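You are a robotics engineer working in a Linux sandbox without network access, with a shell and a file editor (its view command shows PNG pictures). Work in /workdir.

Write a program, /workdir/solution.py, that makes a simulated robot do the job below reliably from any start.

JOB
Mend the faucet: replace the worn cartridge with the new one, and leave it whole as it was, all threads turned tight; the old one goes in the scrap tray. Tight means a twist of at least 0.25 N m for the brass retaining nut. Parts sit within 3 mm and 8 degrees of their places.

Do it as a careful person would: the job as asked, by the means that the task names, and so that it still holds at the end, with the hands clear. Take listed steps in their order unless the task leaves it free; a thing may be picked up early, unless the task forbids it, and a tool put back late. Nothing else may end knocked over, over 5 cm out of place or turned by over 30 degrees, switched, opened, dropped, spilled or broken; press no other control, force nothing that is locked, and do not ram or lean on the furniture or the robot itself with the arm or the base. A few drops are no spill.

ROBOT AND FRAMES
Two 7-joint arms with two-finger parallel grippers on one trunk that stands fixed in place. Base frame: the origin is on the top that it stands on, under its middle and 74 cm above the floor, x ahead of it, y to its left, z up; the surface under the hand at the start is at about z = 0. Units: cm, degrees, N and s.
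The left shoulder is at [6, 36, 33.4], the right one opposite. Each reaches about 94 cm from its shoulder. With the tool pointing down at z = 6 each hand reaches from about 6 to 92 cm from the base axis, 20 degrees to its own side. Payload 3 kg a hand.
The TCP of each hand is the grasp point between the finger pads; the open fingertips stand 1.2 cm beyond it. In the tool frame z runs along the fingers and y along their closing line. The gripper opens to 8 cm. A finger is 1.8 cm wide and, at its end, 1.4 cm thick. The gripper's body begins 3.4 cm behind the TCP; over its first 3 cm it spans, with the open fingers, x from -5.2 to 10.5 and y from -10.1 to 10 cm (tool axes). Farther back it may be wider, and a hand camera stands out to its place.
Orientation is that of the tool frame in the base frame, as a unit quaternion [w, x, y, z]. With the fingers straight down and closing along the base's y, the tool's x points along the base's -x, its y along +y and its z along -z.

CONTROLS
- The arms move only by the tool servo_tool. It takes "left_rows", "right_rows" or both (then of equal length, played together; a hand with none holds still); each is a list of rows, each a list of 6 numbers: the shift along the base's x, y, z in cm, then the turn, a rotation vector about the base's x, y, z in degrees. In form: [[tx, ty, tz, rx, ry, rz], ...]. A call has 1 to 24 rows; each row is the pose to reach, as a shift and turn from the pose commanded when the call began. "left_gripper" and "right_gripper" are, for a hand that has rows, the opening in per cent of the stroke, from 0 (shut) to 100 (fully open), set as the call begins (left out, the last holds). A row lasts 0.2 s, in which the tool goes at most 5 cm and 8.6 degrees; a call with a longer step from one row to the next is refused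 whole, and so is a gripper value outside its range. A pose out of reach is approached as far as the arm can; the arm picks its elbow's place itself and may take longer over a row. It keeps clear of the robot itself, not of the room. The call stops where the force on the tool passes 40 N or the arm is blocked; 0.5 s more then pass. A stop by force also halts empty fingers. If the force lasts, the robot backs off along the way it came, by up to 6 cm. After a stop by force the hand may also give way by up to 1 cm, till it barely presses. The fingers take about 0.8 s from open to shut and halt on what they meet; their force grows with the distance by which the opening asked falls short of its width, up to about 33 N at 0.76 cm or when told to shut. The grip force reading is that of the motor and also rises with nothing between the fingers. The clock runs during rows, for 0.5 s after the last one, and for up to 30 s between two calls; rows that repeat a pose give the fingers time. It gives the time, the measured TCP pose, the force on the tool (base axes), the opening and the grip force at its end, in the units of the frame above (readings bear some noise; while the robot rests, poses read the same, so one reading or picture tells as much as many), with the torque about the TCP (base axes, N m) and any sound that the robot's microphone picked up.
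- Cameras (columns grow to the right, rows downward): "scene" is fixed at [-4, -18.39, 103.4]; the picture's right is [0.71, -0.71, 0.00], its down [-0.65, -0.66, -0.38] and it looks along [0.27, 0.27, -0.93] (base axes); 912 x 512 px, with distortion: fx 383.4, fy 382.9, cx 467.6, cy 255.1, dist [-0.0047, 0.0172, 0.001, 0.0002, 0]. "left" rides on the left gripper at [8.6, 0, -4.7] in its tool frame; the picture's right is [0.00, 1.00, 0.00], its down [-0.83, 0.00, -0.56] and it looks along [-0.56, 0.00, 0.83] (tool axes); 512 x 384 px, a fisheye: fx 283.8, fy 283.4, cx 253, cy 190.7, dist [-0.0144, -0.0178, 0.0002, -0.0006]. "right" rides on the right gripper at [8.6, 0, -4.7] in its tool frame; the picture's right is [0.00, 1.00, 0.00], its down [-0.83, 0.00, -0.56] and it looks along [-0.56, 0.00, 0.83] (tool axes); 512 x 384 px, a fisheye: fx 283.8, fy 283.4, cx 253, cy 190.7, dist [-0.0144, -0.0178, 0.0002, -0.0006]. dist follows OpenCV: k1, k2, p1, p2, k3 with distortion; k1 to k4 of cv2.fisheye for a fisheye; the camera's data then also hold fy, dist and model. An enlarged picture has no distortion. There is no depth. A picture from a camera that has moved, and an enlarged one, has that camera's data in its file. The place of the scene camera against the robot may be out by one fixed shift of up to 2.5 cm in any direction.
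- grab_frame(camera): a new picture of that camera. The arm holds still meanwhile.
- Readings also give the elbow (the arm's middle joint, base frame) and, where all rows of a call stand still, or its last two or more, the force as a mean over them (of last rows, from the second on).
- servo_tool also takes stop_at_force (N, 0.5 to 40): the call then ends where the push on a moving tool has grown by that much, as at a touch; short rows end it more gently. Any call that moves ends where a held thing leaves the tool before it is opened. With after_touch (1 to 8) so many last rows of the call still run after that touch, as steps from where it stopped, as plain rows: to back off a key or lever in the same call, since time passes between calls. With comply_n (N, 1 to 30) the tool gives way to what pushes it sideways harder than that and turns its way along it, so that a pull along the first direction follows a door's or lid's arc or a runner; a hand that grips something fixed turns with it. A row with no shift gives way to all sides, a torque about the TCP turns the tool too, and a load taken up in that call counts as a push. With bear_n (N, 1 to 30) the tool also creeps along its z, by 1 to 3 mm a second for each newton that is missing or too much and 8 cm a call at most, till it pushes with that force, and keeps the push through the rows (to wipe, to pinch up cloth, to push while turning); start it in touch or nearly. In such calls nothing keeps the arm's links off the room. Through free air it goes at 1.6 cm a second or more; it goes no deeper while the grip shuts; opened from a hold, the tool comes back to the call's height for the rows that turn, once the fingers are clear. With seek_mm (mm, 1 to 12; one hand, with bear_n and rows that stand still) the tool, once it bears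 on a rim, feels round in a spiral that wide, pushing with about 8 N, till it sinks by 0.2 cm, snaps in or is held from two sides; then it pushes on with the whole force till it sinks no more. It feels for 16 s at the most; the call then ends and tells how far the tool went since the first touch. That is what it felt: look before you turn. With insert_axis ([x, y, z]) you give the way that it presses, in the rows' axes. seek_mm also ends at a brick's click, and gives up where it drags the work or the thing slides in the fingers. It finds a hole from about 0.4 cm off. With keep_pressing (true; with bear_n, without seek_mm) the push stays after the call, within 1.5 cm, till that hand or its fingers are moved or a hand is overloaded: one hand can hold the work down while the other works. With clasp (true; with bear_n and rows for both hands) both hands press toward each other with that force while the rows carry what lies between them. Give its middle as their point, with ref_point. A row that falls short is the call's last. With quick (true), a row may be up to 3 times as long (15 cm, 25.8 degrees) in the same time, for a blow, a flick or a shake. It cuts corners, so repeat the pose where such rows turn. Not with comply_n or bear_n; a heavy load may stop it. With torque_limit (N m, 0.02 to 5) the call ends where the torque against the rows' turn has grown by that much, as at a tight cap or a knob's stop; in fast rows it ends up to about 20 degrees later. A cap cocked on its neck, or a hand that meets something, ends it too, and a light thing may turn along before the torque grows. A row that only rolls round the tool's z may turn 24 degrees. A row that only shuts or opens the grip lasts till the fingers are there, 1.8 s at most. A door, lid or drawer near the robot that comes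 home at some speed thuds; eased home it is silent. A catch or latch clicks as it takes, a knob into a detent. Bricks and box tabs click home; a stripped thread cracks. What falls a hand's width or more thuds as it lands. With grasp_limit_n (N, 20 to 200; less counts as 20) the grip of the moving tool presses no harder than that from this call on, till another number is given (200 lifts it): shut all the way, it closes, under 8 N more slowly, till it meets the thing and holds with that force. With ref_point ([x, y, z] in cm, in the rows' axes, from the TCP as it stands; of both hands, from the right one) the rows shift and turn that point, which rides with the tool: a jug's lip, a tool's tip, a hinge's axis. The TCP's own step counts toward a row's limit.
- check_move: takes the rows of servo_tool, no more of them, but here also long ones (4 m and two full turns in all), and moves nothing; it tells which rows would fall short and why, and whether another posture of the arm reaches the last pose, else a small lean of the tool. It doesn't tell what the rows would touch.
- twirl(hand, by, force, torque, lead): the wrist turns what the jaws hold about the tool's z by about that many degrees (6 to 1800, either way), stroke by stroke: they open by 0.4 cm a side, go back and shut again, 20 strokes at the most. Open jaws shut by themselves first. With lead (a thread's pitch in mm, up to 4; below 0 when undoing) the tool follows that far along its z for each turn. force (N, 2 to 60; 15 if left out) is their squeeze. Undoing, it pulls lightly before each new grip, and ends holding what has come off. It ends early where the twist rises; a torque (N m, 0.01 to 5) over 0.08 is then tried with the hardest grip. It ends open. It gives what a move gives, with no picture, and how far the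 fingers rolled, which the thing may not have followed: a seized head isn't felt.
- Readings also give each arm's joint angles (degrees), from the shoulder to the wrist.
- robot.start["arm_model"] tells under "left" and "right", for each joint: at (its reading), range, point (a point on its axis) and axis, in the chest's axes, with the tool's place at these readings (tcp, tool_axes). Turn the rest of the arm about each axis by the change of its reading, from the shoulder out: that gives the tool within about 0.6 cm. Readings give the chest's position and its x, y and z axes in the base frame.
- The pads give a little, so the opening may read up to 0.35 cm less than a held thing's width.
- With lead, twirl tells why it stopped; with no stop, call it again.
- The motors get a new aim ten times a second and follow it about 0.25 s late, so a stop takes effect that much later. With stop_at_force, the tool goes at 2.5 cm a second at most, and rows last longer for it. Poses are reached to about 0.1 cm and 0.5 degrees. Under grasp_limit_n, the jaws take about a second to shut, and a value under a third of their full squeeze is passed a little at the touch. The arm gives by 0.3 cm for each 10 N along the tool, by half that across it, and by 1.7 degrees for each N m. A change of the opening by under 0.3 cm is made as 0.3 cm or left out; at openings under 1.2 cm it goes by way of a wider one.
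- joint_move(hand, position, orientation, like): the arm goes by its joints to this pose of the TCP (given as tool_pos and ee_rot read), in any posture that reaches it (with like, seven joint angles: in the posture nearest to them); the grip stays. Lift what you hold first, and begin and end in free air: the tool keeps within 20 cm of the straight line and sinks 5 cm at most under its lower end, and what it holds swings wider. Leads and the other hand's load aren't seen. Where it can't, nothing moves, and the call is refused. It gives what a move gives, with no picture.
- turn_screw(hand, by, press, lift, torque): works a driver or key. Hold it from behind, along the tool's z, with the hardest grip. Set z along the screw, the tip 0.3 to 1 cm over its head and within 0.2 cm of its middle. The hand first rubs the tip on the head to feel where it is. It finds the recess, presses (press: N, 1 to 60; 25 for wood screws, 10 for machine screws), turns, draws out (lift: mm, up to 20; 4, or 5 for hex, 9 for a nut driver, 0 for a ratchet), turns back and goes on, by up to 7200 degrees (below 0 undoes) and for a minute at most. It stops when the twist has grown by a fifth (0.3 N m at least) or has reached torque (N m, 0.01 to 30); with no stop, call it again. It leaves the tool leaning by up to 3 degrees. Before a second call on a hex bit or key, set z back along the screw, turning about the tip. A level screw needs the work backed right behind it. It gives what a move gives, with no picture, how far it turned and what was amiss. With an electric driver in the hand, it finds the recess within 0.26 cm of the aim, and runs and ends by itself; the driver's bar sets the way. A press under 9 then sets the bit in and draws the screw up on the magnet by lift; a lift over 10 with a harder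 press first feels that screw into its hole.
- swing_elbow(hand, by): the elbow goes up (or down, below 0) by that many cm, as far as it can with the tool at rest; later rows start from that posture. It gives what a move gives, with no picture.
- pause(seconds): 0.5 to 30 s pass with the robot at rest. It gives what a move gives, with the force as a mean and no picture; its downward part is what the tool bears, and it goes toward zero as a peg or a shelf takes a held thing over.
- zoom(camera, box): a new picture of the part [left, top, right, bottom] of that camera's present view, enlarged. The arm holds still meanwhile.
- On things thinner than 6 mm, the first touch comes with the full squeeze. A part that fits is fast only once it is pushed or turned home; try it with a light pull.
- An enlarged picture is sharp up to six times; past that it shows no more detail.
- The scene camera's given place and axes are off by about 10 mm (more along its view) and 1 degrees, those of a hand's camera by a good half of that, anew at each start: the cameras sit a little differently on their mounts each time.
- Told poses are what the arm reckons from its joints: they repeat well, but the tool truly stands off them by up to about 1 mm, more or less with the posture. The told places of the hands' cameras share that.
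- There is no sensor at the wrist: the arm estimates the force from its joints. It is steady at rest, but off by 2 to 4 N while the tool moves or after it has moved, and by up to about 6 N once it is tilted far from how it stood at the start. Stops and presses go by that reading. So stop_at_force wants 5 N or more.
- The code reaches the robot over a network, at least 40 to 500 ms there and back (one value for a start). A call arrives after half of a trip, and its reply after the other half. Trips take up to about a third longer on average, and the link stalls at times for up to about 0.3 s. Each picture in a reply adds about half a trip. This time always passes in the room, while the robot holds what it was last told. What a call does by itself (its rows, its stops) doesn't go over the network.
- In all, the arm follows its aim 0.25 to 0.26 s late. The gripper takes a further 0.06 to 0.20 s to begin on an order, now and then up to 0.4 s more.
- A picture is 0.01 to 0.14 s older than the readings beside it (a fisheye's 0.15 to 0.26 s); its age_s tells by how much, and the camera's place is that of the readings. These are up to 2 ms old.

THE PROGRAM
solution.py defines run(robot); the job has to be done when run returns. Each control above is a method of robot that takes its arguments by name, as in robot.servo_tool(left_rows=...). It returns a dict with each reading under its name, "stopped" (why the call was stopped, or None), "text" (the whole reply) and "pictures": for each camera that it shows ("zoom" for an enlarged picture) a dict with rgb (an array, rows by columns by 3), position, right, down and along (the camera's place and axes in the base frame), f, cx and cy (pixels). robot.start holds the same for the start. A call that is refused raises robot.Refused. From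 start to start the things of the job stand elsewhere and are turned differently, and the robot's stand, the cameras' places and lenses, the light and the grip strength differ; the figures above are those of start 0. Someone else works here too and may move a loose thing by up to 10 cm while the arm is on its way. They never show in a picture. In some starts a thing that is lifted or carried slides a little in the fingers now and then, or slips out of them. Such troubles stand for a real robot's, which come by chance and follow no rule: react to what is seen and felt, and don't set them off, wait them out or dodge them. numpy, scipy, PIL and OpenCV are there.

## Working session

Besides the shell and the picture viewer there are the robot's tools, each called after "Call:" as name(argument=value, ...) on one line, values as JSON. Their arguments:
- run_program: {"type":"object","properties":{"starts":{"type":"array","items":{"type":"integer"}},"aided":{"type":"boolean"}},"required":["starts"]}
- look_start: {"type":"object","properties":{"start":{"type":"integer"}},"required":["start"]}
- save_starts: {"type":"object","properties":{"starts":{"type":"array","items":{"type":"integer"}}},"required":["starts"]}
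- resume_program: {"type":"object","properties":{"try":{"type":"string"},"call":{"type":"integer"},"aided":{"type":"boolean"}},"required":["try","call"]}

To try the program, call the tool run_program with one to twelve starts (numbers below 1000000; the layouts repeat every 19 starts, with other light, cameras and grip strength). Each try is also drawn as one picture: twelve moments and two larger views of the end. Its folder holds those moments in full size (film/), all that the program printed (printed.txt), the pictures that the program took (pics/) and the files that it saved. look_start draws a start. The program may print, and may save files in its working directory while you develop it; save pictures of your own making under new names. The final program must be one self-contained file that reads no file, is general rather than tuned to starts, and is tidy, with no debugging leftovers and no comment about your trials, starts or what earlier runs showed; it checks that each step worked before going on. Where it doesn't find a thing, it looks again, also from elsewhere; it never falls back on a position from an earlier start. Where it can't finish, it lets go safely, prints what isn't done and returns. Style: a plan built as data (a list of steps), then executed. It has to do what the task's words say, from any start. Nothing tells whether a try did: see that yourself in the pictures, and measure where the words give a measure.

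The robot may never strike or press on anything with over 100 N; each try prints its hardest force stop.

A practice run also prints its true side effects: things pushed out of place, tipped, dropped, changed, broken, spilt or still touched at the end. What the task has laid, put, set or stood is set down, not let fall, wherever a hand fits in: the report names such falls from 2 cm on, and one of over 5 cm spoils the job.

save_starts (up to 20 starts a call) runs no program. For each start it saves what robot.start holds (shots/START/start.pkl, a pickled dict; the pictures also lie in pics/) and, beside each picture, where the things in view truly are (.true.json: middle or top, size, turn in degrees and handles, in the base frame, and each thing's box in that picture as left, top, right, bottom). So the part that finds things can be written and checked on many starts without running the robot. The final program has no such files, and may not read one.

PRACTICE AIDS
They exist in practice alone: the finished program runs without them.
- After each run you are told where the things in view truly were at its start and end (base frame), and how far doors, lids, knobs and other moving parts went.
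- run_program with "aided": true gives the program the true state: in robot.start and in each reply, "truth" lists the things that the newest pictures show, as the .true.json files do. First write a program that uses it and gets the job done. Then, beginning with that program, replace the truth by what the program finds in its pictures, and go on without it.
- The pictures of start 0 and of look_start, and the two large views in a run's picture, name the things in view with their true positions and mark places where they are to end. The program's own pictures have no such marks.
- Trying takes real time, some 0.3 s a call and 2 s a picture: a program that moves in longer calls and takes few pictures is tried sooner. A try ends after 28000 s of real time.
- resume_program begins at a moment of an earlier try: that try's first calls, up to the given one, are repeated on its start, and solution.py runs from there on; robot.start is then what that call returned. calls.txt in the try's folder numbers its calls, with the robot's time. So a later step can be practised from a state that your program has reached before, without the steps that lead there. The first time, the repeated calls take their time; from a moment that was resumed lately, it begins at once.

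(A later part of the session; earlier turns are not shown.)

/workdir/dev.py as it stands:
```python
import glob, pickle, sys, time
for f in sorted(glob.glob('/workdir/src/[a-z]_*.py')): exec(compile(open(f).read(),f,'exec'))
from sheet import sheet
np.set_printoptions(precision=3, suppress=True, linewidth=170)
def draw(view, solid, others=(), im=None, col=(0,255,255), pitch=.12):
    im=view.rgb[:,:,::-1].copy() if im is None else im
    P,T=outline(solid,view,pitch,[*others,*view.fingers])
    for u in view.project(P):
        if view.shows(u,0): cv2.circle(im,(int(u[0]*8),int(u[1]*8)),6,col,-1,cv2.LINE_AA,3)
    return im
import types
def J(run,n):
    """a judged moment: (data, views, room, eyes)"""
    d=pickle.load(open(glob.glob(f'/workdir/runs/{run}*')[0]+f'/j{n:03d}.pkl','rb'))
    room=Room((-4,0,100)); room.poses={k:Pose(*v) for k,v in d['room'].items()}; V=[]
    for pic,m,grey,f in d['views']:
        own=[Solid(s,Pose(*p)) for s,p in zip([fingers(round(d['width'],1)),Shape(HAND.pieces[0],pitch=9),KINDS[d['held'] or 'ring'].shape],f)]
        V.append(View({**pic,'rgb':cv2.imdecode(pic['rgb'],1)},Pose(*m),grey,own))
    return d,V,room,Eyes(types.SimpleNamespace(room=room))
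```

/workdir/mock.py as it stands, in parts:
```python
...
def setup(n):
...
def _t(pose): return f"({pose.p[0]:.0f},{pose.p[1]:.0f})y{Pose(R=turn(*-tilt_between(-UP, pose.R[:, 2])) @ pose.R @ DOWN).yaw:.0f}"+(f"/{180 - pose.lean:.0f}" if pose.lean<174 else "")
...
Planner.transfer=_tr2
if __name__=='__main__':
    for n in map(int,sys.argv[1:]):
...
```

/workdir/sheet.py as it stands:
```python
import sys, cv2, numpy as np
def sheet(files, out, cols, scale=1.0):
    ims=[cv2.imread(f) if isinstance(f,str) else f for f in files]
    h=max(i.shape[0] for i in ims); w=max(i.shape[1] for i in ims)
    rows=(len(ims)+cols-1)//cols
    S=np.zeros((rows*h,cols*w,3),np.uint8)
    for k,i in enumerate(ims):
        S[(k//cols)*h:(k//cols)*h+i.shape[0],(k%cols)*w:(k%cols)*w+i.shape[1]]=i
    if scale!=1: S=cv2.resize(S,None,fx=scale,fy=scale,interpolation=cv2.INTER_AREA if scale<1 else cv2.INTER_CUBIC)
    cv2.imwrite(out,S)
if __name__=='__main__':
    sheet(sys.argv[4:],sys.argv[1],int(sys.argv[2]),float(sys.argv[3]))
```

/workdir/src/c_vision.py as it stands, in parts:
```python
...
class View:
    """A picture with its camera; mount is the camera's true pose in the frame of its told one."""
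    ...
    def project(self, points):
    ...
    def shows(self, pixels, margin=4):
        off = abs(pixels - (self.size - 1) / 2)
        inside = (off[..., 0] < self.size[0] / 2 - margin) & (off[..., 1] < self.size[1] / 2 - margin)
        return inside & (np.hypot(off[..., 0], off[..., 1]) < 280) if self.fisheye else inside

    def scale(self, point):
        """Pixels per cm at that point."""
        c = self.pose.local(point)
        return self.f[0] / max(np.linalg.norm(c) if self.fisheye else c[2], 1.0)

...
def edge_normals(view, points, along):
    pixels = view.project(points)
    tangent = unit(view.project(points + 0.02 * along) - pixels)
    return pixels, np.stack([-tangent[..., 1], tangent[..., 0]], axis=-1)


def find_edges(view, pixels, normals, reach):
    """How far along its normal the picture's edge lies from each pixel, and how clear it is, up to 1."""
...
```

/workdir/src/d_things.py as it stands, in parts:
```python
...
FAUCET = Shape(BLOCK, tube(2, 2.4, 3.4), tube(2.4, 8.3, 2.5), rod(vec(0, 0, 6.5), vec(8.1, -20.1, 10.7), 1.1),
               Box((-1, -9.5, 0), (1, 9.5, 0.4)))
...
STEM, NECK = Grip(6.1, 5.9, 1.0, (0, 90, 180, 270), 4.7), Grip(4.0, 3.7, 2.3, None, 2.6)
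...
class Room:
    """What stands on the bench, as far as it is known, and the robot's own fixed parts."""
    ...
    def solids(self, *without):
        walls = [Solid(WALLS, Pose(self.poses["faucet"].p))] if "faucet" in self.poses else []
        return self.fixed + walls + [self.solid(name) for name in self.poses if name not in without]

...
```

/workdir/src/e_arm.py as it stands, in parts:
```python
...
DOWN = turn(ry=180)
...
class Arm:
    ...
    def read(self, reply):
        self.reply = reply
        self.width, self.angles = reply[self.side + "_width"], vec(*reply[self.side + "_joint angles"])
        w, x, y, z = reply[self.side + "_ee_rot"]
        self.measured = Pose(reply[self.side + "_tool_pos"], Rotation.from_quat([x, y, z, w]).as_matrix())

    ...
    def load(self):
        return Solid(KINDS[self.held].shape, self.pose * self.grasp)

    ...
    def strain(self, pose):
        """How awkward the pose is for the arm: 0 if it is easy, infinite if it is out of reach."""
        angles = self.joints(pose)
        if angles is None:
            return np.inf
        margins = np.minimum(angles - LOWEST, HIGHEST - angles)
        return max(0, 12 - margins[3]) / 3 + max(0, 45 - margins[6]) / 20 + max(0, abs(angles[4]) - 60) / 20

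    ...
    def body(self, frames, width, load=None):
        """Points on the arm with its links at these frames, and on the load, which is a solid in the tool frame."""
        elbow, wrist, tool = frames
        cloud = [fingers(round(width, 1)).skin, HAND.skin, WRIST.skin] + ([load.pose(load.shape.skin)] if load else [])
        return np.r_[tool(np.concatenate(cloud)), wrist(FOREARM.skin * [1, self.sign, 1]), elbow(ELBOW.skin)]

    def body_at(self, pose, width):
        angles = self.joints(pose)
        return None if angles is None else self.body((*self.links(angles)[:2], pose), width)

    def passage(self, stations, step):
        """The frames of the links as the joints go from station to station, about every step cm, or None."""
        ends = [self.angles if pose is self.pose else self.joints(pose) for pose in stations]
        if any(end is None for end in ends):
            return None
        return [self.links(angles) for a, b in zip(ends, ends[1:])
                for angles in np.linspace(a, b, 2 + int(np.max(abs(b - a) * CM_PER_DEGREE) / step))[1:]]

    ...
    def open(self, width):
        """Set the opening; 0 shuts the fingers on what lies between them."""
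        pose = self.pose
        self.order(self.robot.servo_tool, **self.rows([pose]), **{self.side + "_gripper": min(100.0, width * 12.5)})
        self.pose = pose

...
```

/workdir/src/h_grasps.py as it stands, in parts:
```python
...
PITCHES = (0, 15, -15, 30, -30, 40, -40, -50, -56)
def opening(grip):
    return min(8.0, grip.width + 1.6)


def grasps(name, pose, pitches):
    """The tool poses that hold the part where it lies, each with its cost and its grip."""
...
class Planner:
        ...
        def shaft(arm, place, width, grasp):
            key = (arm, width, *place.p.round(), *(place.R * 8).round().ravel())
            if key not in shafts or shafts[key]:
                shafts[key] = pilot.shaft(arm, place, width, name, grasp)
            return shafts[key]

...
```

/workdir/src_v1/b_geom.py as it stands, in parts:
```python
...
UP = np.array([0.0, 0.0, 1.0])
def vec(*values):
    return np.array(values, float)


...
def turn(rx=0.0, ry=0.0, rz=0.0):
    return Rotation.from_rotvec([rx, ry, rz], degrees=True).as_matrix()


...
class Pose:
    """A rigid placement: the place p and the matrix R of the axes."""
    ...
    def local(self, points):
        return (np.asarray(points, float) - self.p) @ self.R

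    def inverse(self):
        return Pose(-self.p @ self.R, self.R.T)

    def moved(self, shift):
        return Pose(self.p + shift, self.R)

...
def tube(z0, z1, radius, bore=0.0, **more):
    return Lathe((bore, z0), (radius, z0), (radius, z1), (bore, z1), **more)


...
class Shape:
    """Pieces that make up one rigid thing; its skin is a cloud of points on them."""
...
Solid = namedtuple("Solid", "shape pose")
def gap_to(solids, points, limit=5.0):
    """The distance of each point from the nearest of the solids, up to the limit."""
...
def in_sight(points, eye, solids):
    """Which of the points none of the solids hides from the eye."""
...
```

View /workdir/v/a.png

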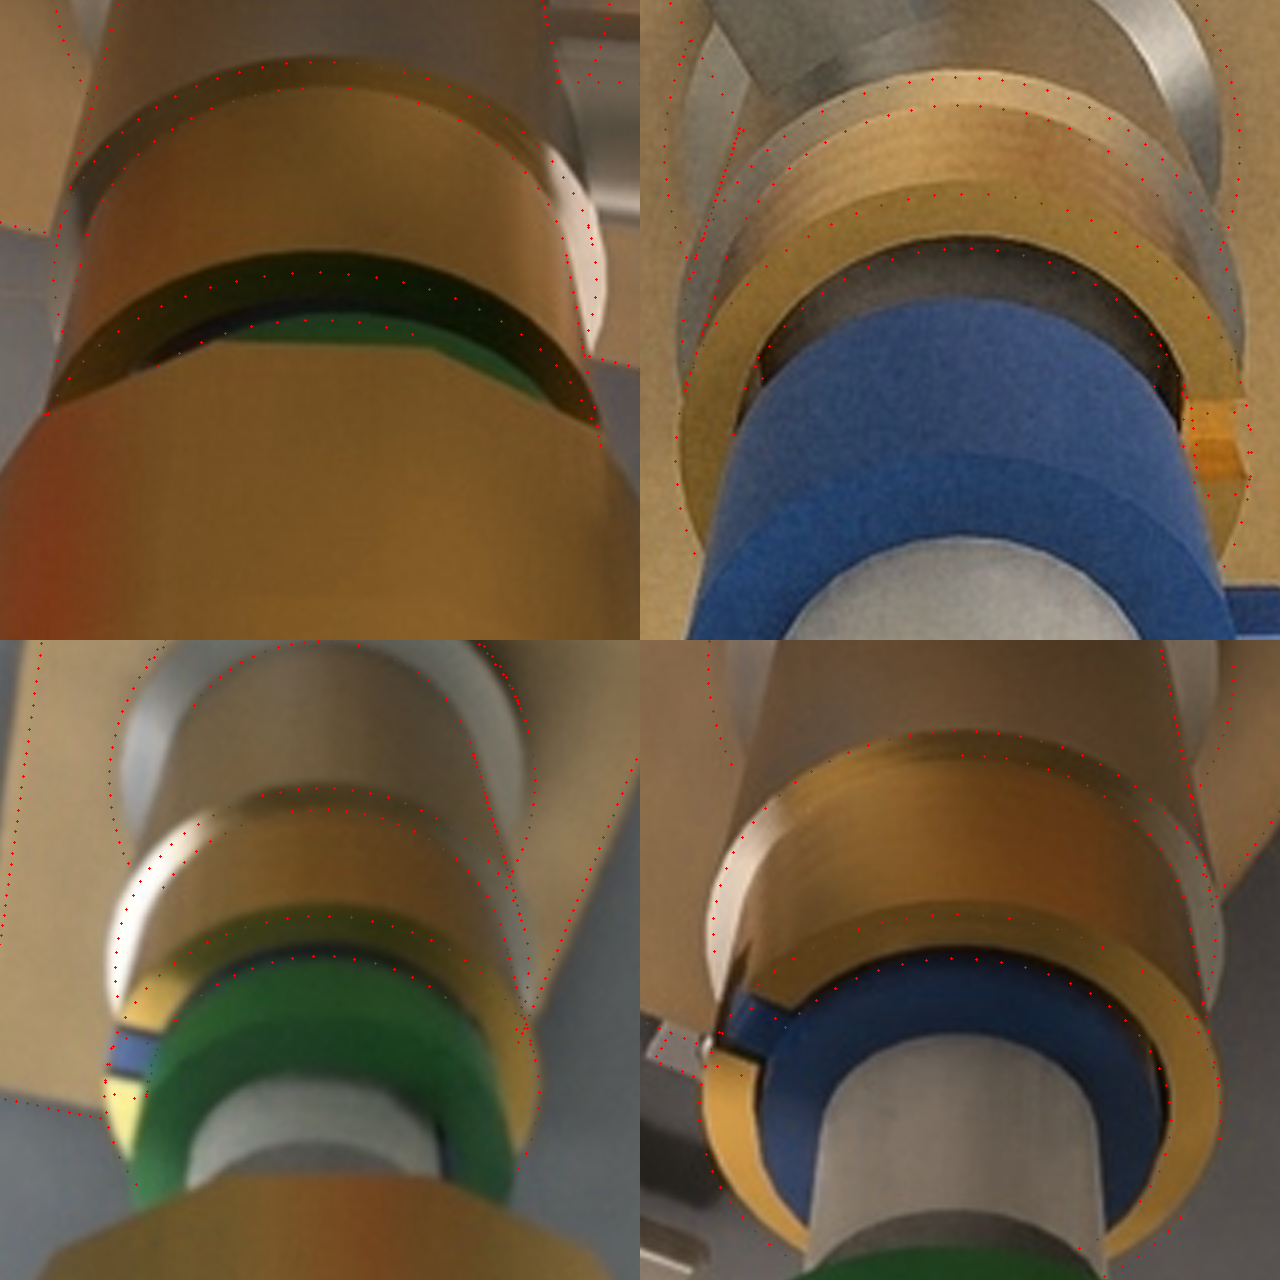

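```bash
cd /workdir && cat >> mock.py <<'E'
def resumed(run,step,layout):
    rob,job=setup(layout); st=pickle.load(open(glob.glob(f'/workdir/runs/{run}*')[0]+f'/state{step}.pkl','rb'))
    job.room.fixed=Room(vec(*st['head'])).fixed; job.room.poses={k:Pose(*v) for k,v in st['room'].items()}; job.pilot.arm=job.pilot.arms[st['arm']]
    print('head',st['head'],{k:(p.p.round(1).tolist(),round(p.yaw)) for k,p in job.room.poses.items()})
    return rob,job
def blame(job,arm,pts,*without):
    if pts is None: return 'unreach'
    R=job.room; names=['foot','pole','baseR','baseL','walls']+[k for k in R.poses if k not in without]+['other']
    g=[]
    for s,k in zip(R.solids(*without)+[job.pilot.neighbour[arm]],names):
        d=gap_to([s],pts,2.5); g.append((d.min(),k,pts[d.argmin()].round().tolist()))
    return '%.1f %s %s'%min(g)
E
python3 - <<'E'
import re
s=open('/workdir/mock.py').read()
a=s.index("if __name__=='__main__':"); b=s.index("def resumed(")
open('/workdir/mock.py','w').write(s[:a]+s[b:]+s[a:b])
E
cat > t1.py <<'E'
from mock import *
from mock import _t
rob,job=resumed('033_start19',3,0); P=job.pilot; a=P.arms[0]
a.angles=vec(64.1, -12.7, 1.2, 154.8, 0.2, 37.9, 34.9); a.pose=Pose((22.77,.26,20.1),turn(rz=30)@DOWN)
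print(blame(job,a,a.body_at(a.pose,8)),blame(job,a,a.body_at(a.rest,8)))
for h in (20,24,28,32,38):
    fr=a.passage([a.pose.moved((h-20)*UP),a.rest],2); print(h,blame(job,a,np.concatenate([a.body(f,8) for f in fr])))
rob,job=resumed('033_start20',10,1); P=job.pilot; R=job.room; name='new cartridge'
for arm in P.arms:
  for cost,grip,pick in grasps(name,R.poses[name],PITCHES):
    if arm.strain(pick)<np.inf: print(arm.side,grip.width,_t(pick),blame(job,arm,arm.body_at(pick,opening(grip)),name), P.shaft(arm,pick,opening(grip),name,pick.inverse()*R.poses[name]) is not None) if grip is STEM else None
E
python3 t1.py
```

```text
head [-11.98, -39.88, 97.15] {'faucet': ([22.5, 0.0, 0.0], 0), 'tray': ([22.6, 20.0, -0.1], 0), 'leaflet': ([52.3, 20.4, -0.1], 6), 'barrel': ([22.5, 0.0, 0.0], 0), 'worn cartridge': ([22.5, 0.0, 8.5], 0), 'ring': ([22.5, 0.0, 11.1], 0), 'nut': ([22.5, 0.0, 10.0], 0), 'dome': ([22.5, 0.0, 10.4], 0), 'lever': ([22.5, 0.0, 13.9], 0)}
2.5 barrel [26.0, -4.0, 21.0] -0.2 pole [-6.0, -25.0, 65.0]
20 -1.0 pole [-7.0, -26.0, 67.0]
24 -1.7 pole [-7.0, -26.0, 66.0]
28 -1.7 pole [-8.0, -26.0, 66.0]
32 -1.6 pole [-8.0, -28.0, 70.0]
38 -1.8 pole [-8.0, -27.0, 69.0]
head [-2.48, 17.42, 100.17] {'faucet': ([17.4, -0.0, 0.0], -1), 'tray': ([17.4, 20.0, -0.2], 0), 'leaflet': ([44.8, 1.6, 0.2], -10), 'barrel': ([17.4, -0.0, 0.0], -1), 'new cartridge': ([18.7, -14.9, -0.1], 31), 'lever': ([28.1, 10.2, 2.0], -47), 'dome': ([30.6, 17.6, 0.0], -46), 'nut': ([28.0, 27.5, 0.0], -1), 'ring': ([38.0, -27.5, 0.0], 44), 'worn cartridge': ([17.4, 20.1, 0.2], 1)}
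right 1.0 (19,-15)y31/29 -1.0 faucet [23.0, -15.0, 10.0] False
right 1.0 (19,-15)y31/39 -1.0 faucet [22.0, -11.0, 9.0] False
right 1.0 (19,-15)y121/31 -0.8 faucet [21.0, -9.0, 8.0] False
right 1.0 (19,-15)y121/41 -0.9 faucet [21.0, -9.0, 8.0] False
right 1.0 (19,-15)y122/55 -0.8 faucet [24.0, -17.0, 10.0] False
right 1.0 (19,-15)y-149/16 1.0 faucet [24.0, -21.0, 10.0] False
right 1.0 (19,-15)y-149/29 -1.0 faucet [23.0, -15.0, 10.0] False
right 1.0 (19,-15)y-149/39 -1.0 faucet [22.0, -11.0, 9.0] False
right 1.0 (19,-15)y-149/49 -0.9 faucet [19.0, -4.0, 7.0] False
right 1.0 (19,-15)y-149/55 -1.0 faucet [20.0, -6.0, 8.0] False
right 1.0 (19,-15)y-59/31 -0.8 faucet [21.0, -9.0, 8.0] False
right 1.0 (19,-15)y-59/41 -0.9 faucet [21.0, -9.0, 8.0] False
right 1.0 (19,-15)y-59/51 -1.0 faucet [20.0, -7.0, 8.0] False
right 1.0 (19,-15)y-59/57 -1.0 faucet [20.0, -7.0, 8.0] False
left 1.0 (19,-15)y31 0.0 faucet [25.0, -19.0, 12.0] False
left 1.0 (19,-15)y31/14 -1.0 faucet [25.0, -19.0, 11.0] False
left 1.0 (19,-15)y31/29 -1.0 faucet [23.0, -15.0, 10.0] False
left 1.0 (19,-15)y31/39 -1.0 faucet [22.0, -11.0, 9.0] False
left 1.0 (19,-15)y121 -0.8 faucet [23.0, -13.0, 10.0] False
left 1.0 (19,-15)y121/16 -0.6 faucet [22.0, -13.0, 9.0] False
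left 1.0 (19,-15)y121/14 -0.9 faucet [23.0, -14.0, 9.0] False
left 1.0 (19,-15)y121/31 -0.8 faucet [21.0, -9.0, 8.0] False
left 1.0 (19,-15)y121/29 -0.9 faucet [24.0, -17.0, 10.0] False
left 1.0 (19,-15)y121/41 -0.9 faucet [21.0, -9.0, 8.0] False
left 1.0 (19,-15)y122/39 -0.9 faucet [23.0, -14.0, 9.0] False
left 1.0 (19,-15)y122/49 -0.9 faucet [23.0, -14.0, 9.0] False
left 1.0 (19,-15)y122/55 -0.8 faucet [24.0, -17.0, 10.0] False
left 1.0 (19,-15)y-149 0.0 faucet [25.0, -19.0, 12.0] False
left 1.0 (19,-15)y-149/16 -0.5 pole [0.0, 10.0, 60.0] False
left 1.0 (19,-15)y-149/14 -1.0 faucet [25.0, -19.0, 11.0] False
left 1.0 (19,-15)y-148/31 -1.6 pole [-2.0, 9.0, 59.0] False
left 1.0 (19,-15)y-149/29 -1.0 faucet [23.0, -15.0, 10.0] False
left 1.0 (19,-15)y-148/41 -0.0 pole [-3.0, 9.0, 57.0] False
left 1.0 (19,-15)y-149/39 -1.0 faucet [22.0, -11.0, 9.0] False
left 1.0 (19,-15)y-149/49 -0.9 faucet [19.0, -4.0, 7.0] False
left 1.0 (19,-15)y-149/55 -1.0 faucet [20.0, -6.0, 8.0] False
left 1.0 (19,-15)y-59 -0.8 faucet [23.0, -13.0, 10.0] False
left 1.0 (19,-15)y-59/14 -0.9 faucet [23.0, -14.0, 9.0] False
left 1.0 (19,-15)y-59/16 -0.6 faucet [22.0, -13.0, 9.0] False
left 1.0 (19,-15)y-59/29 -0.9 faucet [24.0, -17.0, 10.0] False
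left 1.0 (19,-15)y-59/31 -0.8 faucet [21.0, -9.0, 8.0] False
left 1.0 (19,-15)y-58/39 -0.9 faucet [23.0, -14.0, 9.0] False
```

```bash
cd /workdir && python3 - <<'E'
import pickle,glob,numpy as np
for n in range(19):
    s=pickle.load(open(f'shots/{n}/start.pkl','rb')); print(n,np.round(s['pictures']['scene']['position']),s['right_elbow'],s['left_elbow'])
E
ls runs/033_start19/film; head -14 runs/033_start19/trace.txt | sed 's/ J\[[^]]*\]//' | cut -c1-150
```

```text
0 [ -4. -18. 103.] [2.4, -35.3, 65.9] [12.2, 34.6, 65.4]
1 [ -7.   3. 100.] [14.48, -33.3, 64.8] [2.9, 35.08, 65.89]
2 [-8. -1. 86.] [14.3, -35.31, 65.0] [10.4, 33.31, 65.61]
3 [ -1.   6. 102.] [13.9, -35.51, 65.12] [19.61, 33.31, 63.0]
4 [-8. -1. 86.] [8.09, -34.59, 65.99] [12.88, 35.2, 65.3]
5 [ -1. -12. 102.] [17.61, -33.61, 63.81] [9.71, 34.73, 65.78]
6 [-26.  23. 135.] [13.3, -30.61, 64.79] [6.29, 36.2, 66.1]
7 [ -3.  -5. 102.] [3.7, -34.71, 66.02] [3.5, 35.0, 65.89]
8 [  1. -16. 103.] [12.8, -31.51, 64.98] [4.21, 35.8, 65.99]
9 [-11. -24.  90.] [6.7, -34.8, 66.0] [17.0, 33.7, 64.09]
10 [-9. -1. 85.] [-0.89, -36.0, 65.29] [18.29, 34.4, 63.6]
11 [-18. -25.  95.] [13.59, -33.99, 65.09] [7.0, 34.8, 66.0]
12 [ -2. -15. 103.] [-5.51, -34.51, 63.91] [20.72, 28.2, 61.5]
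13 [-10.  11. 110.] [11.01, -36.09, 65.69] [1.3, 35.91, 65.69]
14 [-11.   1. 108.] [10.7, -35.99, 65.7] [-4.0, 34.5, 64.51]
15 [-2. 14. 96.] [17.99, -27.78, 62.74] [1.4, 35.3, 65.71]
16 [-20.   2. 143.] [9.69, -35.9, 65.81] [-2.8, 36.1, 64.91]
17 [-0.  2. 97.] [2.79, -36.09, 65.9] [20.22, 28.1, 61.7]
18 [ -5.   5. 106.] [10.89, -32.68, 65.51] [9.73, 35.91, 65.9]
00_0s.png
01_7s.png
02_14s.png
03_19s.png
04_45s.png
05_50s.png
06_55s.png
07_62s.png
08_70s.png
09_75s.png
10_80s.png
11_82s.png
1 t1 servo right [ 55.37 -28.96  39.95] y0 l0 w8.0 E[8.1, -35.19, 66.01] F[0.1, 0.2, 0.3] T[-0.02, 0.03, 0.0]
2 t3 joint right [ 44.97 -45.99  40.05] y45 l0 w8.0 E[-1.4, -34.0, 65.2] F[-0.3, 0.6, -2.3] T[-0.09, -0.1, 0.11]
3 t4 servo left [48.78 24.93 40.43] y0 l0 w8.0 E[2.11, 35.11, 65.79] F[0.0, 0.0, 0.1] T[0.0, -0.01, 0.0]
4 t6 joint left [45.   38.05 39.95] y-45 l0 w8.0 E[-2.8, 35.91, 64.9] F[0.0, 1.1, 1.4] T[-0.28, -0.15, -0.01]
5 t10 joint right [27.98 -2.98 38.03] y0 l0 w8.0 E[1.69, -42.61, 65.09] F[-0.6, 1.1, 0.4] T[-0.15, -0.24, 0.12]
8 t14 joint right [27.99 -3.01 37.98] y90 l0 w8.0 E[1.51, -42.4, 65.09] F[-0.9, 1.4, -1.1] T[-0.23, -0.23, -0.01]
11 t18 joint right [27.93 -3.01 38.02] y180 l0 w8.0 E[1.61, -42.51, 65.09] F[2.3, 0.9, -0.9] T[-0.18, 0.07, -0.09]
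15 t46 joint right [24.25  0.34 28.76] y180 l0 w8.0 E[4.09, -39.28, 65.81] F[0.7, -1.1, -1.7] T[0.1, -0.04, 0.03]
19 t50 joint right [18.81  4.32 25.07] y90 l0 w8.0 E[6.18, -36.1, 66.09] F[1.4, 1.1, -0.2] T[-0.06, 0.14, 0.02]
23 t53 joint right [26.81 -1.7  25.11] y90 l0 w8.0 E[4.6, -37.91, 66.0] F[-3.3, 1.0, -0.5] T[-0.2, -0.38, 0.07]
27 t55 joint right [22.74  0.36 19.58] y90 l0 w8.0 E[6.49, -34.41, 65.99] F[1.3, -0.5, 0.9] T[-0.04, 0.05, 0.17]
31 t59 joint right [22.74  0.33 20.14] y150 l0 w8.0 E[6.52, -35.0, 66.02] F[-1.4, -0.3, -0.8] T[0.04, -0.25, -0.01]
35 t62 joint right [22.74  0.34 20.12] y-150 l0 w8.0 E[6.52, -35.0, 66.02] F[-0.3, 0.8, -0.8] T[-0.15, -0.22, 0.05]
39 t65 joint right [19.78 -0.2  34.14] y-170 l0 w8.0 E[2.79, -43.78, 65.0] F[-0.4, 0.8, 0.3] T[-0.13, -0.03, 0.03]
```

View /workdir/runs/033_start19/film.png

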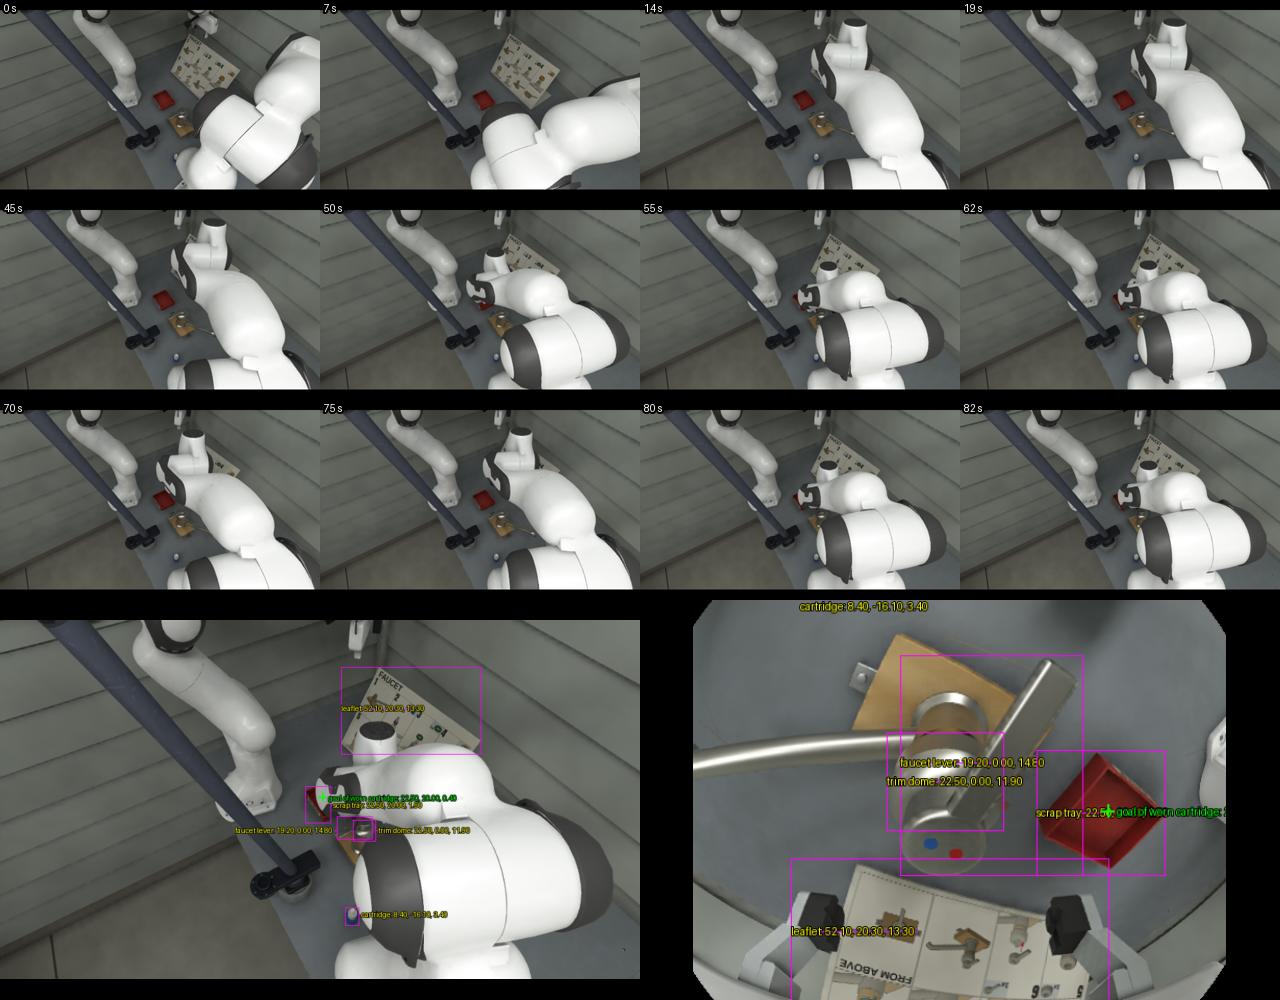

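```bash
cd /workdir && cat > t1.py <<'E'
from dev import *
ims=[]
for n in (0,2,6,9,11,13,15,16,17):
    s=pickle.load(open(f'shots/{n}/start.pkl','rb')); v=View(s['pictures']['scene']); im=v.rgb[:,:,::-1].copy()
    for x0,col in ((0,(0,255,255)),(-10,(0,0,255))):
      for z in range(0,125,5):
        if v.pose.local(vec(x0,0,z))[2]>3:
            u=v.project(vec(x0,0,z)); cv2.circle(im,(int(u[0]),int(u[1])),4 if z%20==0 else 2,col,-1)
    cv2.putText(im,str(n)+str(np.round(v.pose.p)),(5,30),0,1,(0,255,0),2)
    ims.append(cv2.resize(im,(912,512)))
sheet(ims,'v/a.png',3,.55)
E
python3 t1.py
```

```text
(no output)
```

View /workdir/v/a.png

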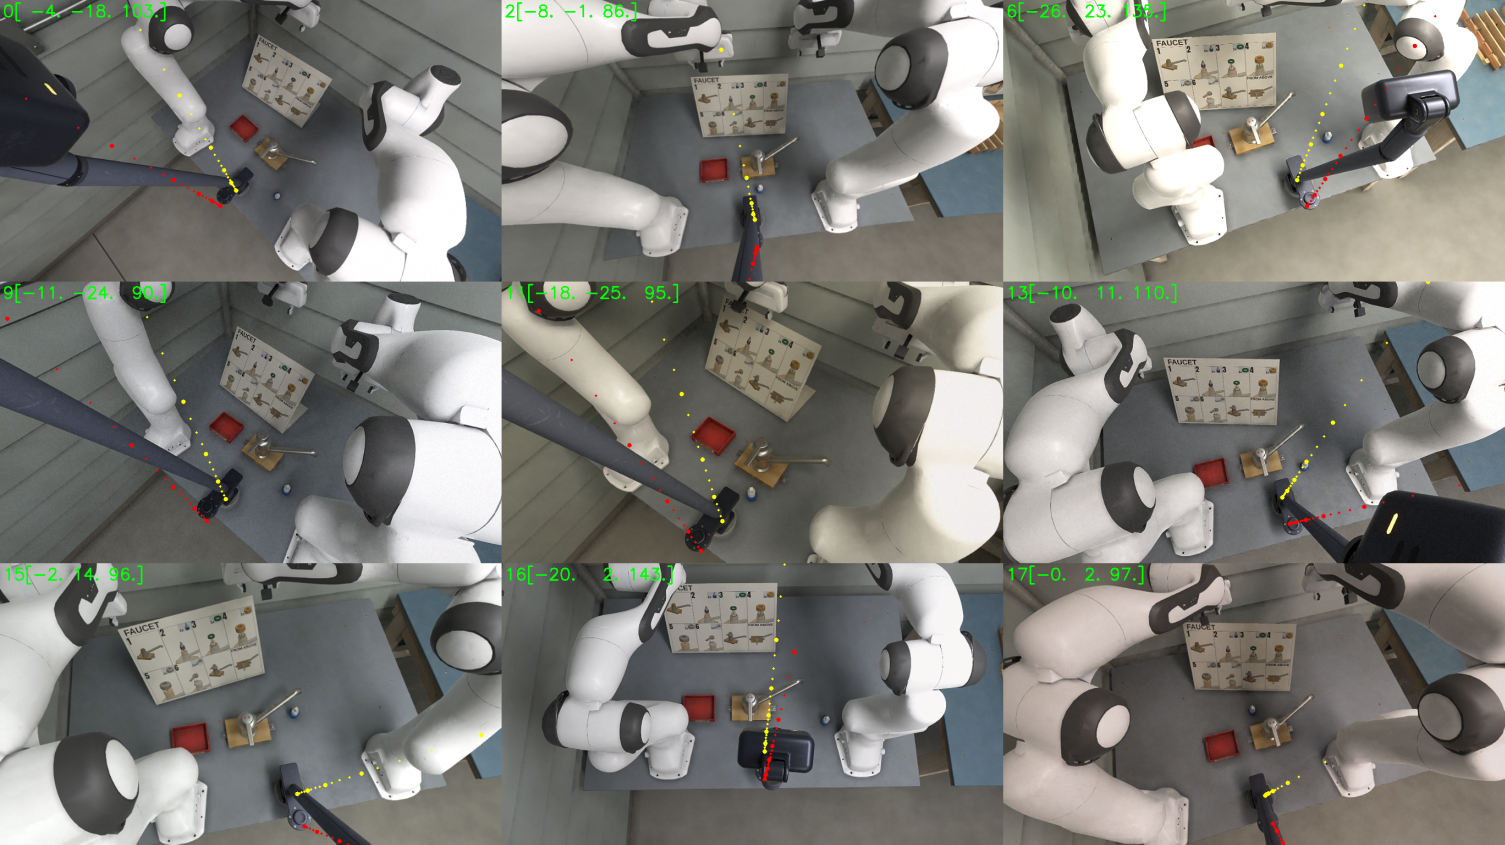

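```bash
cd /workdir && cat > t1.py <<'E'
from dev import *
ims=[]
for n in (0,6,9,13):
    s=pickle.load(open(f'shots/{n}/start.pkl','rb')); v=View(s['pictures']['scene']); im=v.rgb[:,:,::-1].copy()
    for x1,col in ((-12,(0,255,255)),(-18,(0,0,255)),(-24,(0,255,0))):
      for z in range(10,100,5):
        p=vec(x1*(z-9)/80,0,z)
        if v.pose.local(p)[2]>3:
            u=v.project(p); cv2.circle(im,(int(u[0]),int(u[1])),4 if z%20==0 else 2,col,-1)
    ims.append(cv2.resize(im,(912,512)))
sheet(ims,'v/a.png',2,.7)
E
python3 t1.py
```

```text
(no output)
```

View /workdir/v/a.png

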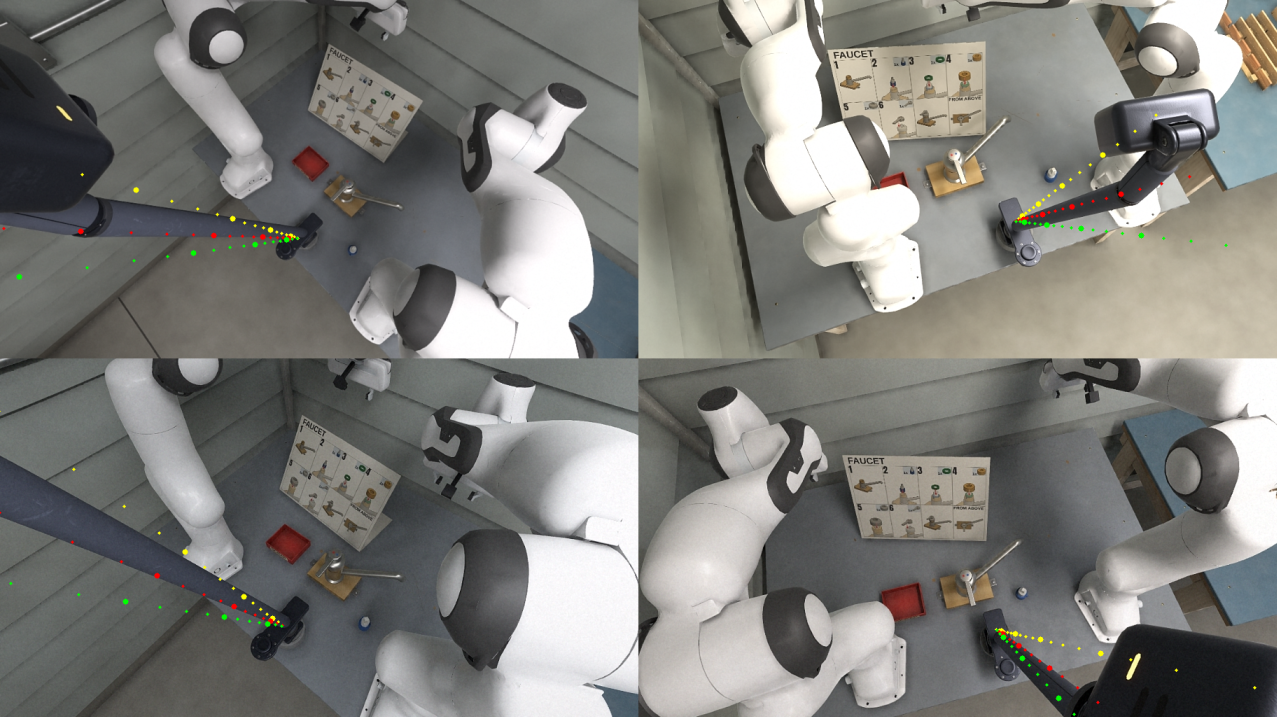

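```bash
cd /workdir; for r in 033_start20 033_start21 033_start27 030_start3 024_start3; do grep -B1 -h "twirl" runs/$r/trace.txt | sed 's/ E\[.*//' | cut -c1-130; echo; done
cat > bundle.py <<'E'
from dev import *
# per circle feature: where its edge lies against the model, over all close views with the faucet's true axis
import collections
feats={'barrel rim out':(2.25,10.7),'barrel rim in':(1.82,10.7),'barrel foot':(2.25,8.3),'body top':(2.5,8.3),'flange top':(3.25,2.4),'body foot':(2.5,2.4)}
F={'033_start21':(22.5,-5),'033_start20':(17.5,0),'033_start27':(22.5,10),'030':(22.5,0),'029':(22.5,0),'028':(22.5,0),'024':(22.5,0)}
data=[]
for run,f in F.items():
    for p in sorted(glob.glob(glob.glob(f'runs/{run}*')[0]+'/j*.pkl')):
        n=int(p[-7:-4]); d=pickle.load(open(p,'rb'))
        if d['pose'] is None or d['name'] not in('barrel','ring','worn cartridge','new cartridge') or np.hypot(*(d['pose'][0][:2]-f))>1 or d['pose'][0][2]>11.3: continue
        if 'nut' in d['room'] and d['room']['nut'][0][2]>8: continue
        d,V,room,eyes=J(run,n)
        for v in V: data.append((run,n,v,room,vec(*f,0)))
print(len(data))
names=list(feats); geo=np.array([feats[k] for k in names],float); offs=np.zeros((len(data),3))
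for it in range(5):
    rows=[];rhs=[];W=[]; N=len(names)*2+3*len(data)
    B=Shape(tube(geo[2,1],geo[0,1],geo[0,0],geo[1,0]),tube(2.4,geo[3,1],geo[3,0]),tube(2,geo[4,1],geo[4,0]),FAUCET.pieces[3])
    for i,(run,n,v,room,f) in enumerate(data):
        ax=Pose(f+offs[i]); hid=[Solid(B,ax)]+room.solids('barrel','faucet')+v.fingers
        for k in range(len(names)):
            r,z=geo[k]; a=np.radians(np.arange(0,360,5.)); e=np.c_[np.cos(a),np.sin(a),0*a]; P=ax(r*e+z*UP); T=np.c_[-e[:,1],e[:,0],0*a]
            ok=in_sight(P,v.pose.p,hid)&v.shows(v.project(P))
            if ok.sum()<3: continue
            P,T,e=P[ok],T[ok],e[ok]; px,nn=edge_normals(v,P,T); sc=v.scale(P[0]); w=max(2.5,sc*[.15,.12,.08,.06,.06][it]); miss,clear=find_edges(v,px,nn,w)
            D=lambda s:((v.project(P+.01*s)-px)*nn).sum(1)/(.01*sc)
            A=np.zeros((len(P),N)); A[:,2*k]=D(e); A[:,2*k+1]=D(UP)
            for j in range(3): A[:,2*len(names)+3*i+j]=D(np.eye(3)[j])
            rows.append(A); rhs.append(miss/sc); W.append(clear/(1+(2.5*miss/w)**2)/.05**2)
    A,b,W=np.concatenate(rows),np.concatenate(rhs),np.concatenate(W)
    pr=np.r_[np.ones(2*len(names))*1,np.ones(3*len(data))/.1**2]; x0=np.r_[np.zeros(2*len(names)),offs.ravel()]
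    dx=np.linalg.solve(A.T*W@A+np.diag(pr),A.T@(W*b)-pr*x0); geo+=dx[:2*len(names)].reshape(-1,2); offs+=dx[2*len(names):].reshape(-1,3)
print(dict(zip(names,geo.round(3).tolist()))); print(offs.mean(0),offs.std(0))
E
python3 bundle.py
```

```text
184 t274 servo right [17.43 -0.01 12.22] y15 l0 w6.73 J[70.9, -2.6, 1.5, 160.4, 0.3, 22.3, 57.0]
185 t334 twirl right [17.46 -0.01 12.57] y-166 l1 w6.6 J[58.0, -3.2, 14.8, 160.0, 3.8, 23.7, -125.0]
186 t368 twirl right [17.44  0.   13.17] y-105 l1 w5.12 J[55.8, -4.5, 17.1, 159.9, 5.0, 25.2, -186.3]

173 t254 servo left [22.59 -4.91 12.24] y-165 l0 w6.72 J[65.3, 5.7, 2.5, 148.8, -0.1, 25.4, -97.1]
174 t314 twirl left [22.53 -4.98 12.52] y15 l1 w6.61 J[55.1, 5.5, 12.6, 148.4, -4.8, 26.6, 87.1]
175 t346 twirl left [22.55 -4.98 13.23] y25 l1 w5.1 J[49.2, 4.4, 18.4, 148.5, -4.7, 27.5, 96.9]
--
383 t651 servo left [22.67 -4.92 12.61] y-136 l1 w6.72 J[64.5, 5.0, 3.2, 149.1, -1.5, 25.3, -67.3]
384 t705 twirl left [22.45 -4.99 12.19] y-137 l1 w6.75 J[40.6, 6.2, 26.4, 149.6, -8.0, 23.6, -62.6]
385 t745 twirl left [22.52 -4.94 12.1 ] y-95 l2 w6.55 J[38.9, 6.5, 27.9, 149.6, -6.0, 23.4, -22.9]

172 t240 servo right [22.58  9.98 12.24] y-165 l0 w6.75 J[66.5, 11.6, 3.5, 139.7, -1.4, 28.7, -124.2]
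173 t303 twirl right [22.55 10.01 12.45] y-165 l0 w6.62 J[35.0, 13.7, 33.6, 139.6, -15.8, 29.5, -113.5]
174 t337 twirl right [22.47  9.99 13.14] y-65 l1 w5.11 J[3.8, 24.8, 63.4, 137.6, -37.4, 37.1, -198.8]

322 t551 servo left [22.54  0.17 12.64] y-81 l1 w6.66 J[61.2, -1.3, 4.1, 157.7, -1.8, 23.0, -13.6]
323 t604 twirl left [22.47  0.09 12.34] y-81 l0 w6.85 J[42.9, -0.6, 22.5, 157.5, -0.1, 22.7, -15.3]
324 t642 twirl left [22.5   0.03 12.15] y-56 l1 w6.83 J[38.4, -0.2, 27.0, 157.6, -0.1, 21.8, 9.3]

139 t192 servo left [22.5   0.17 12.32] y-75 l0 w6.72 J[62.6, -0.5, 2.7, 157.3, 0.8, 23.3, -10.4]
140 t252 twirl left [22.49  0.05 12.5 ] y-75 l1 w6.86 J[41.5, -0.8, 24.0, 157.0, 2.6, 23.8, -11.5]
141 t287 twirl left [22.47  0.07 13.13] y35 l1 w5.35 J[35.6, -2.2, 30.3, 157.1, 3.9, 25.0, 97.7]

25
{'barrel rim out': [2.264, 10.717], 'barrel rim in': [1.815, 10.71], 'barrel foot': [2.241, 8.365], 'body top': [2.568, 8.416], 'flange top': [3.221, 2.236], 'body foot': [2.546, 2.734]}
[ 0.046  0.07  -0.   ] [0.065 0.059 0.05 ]
```

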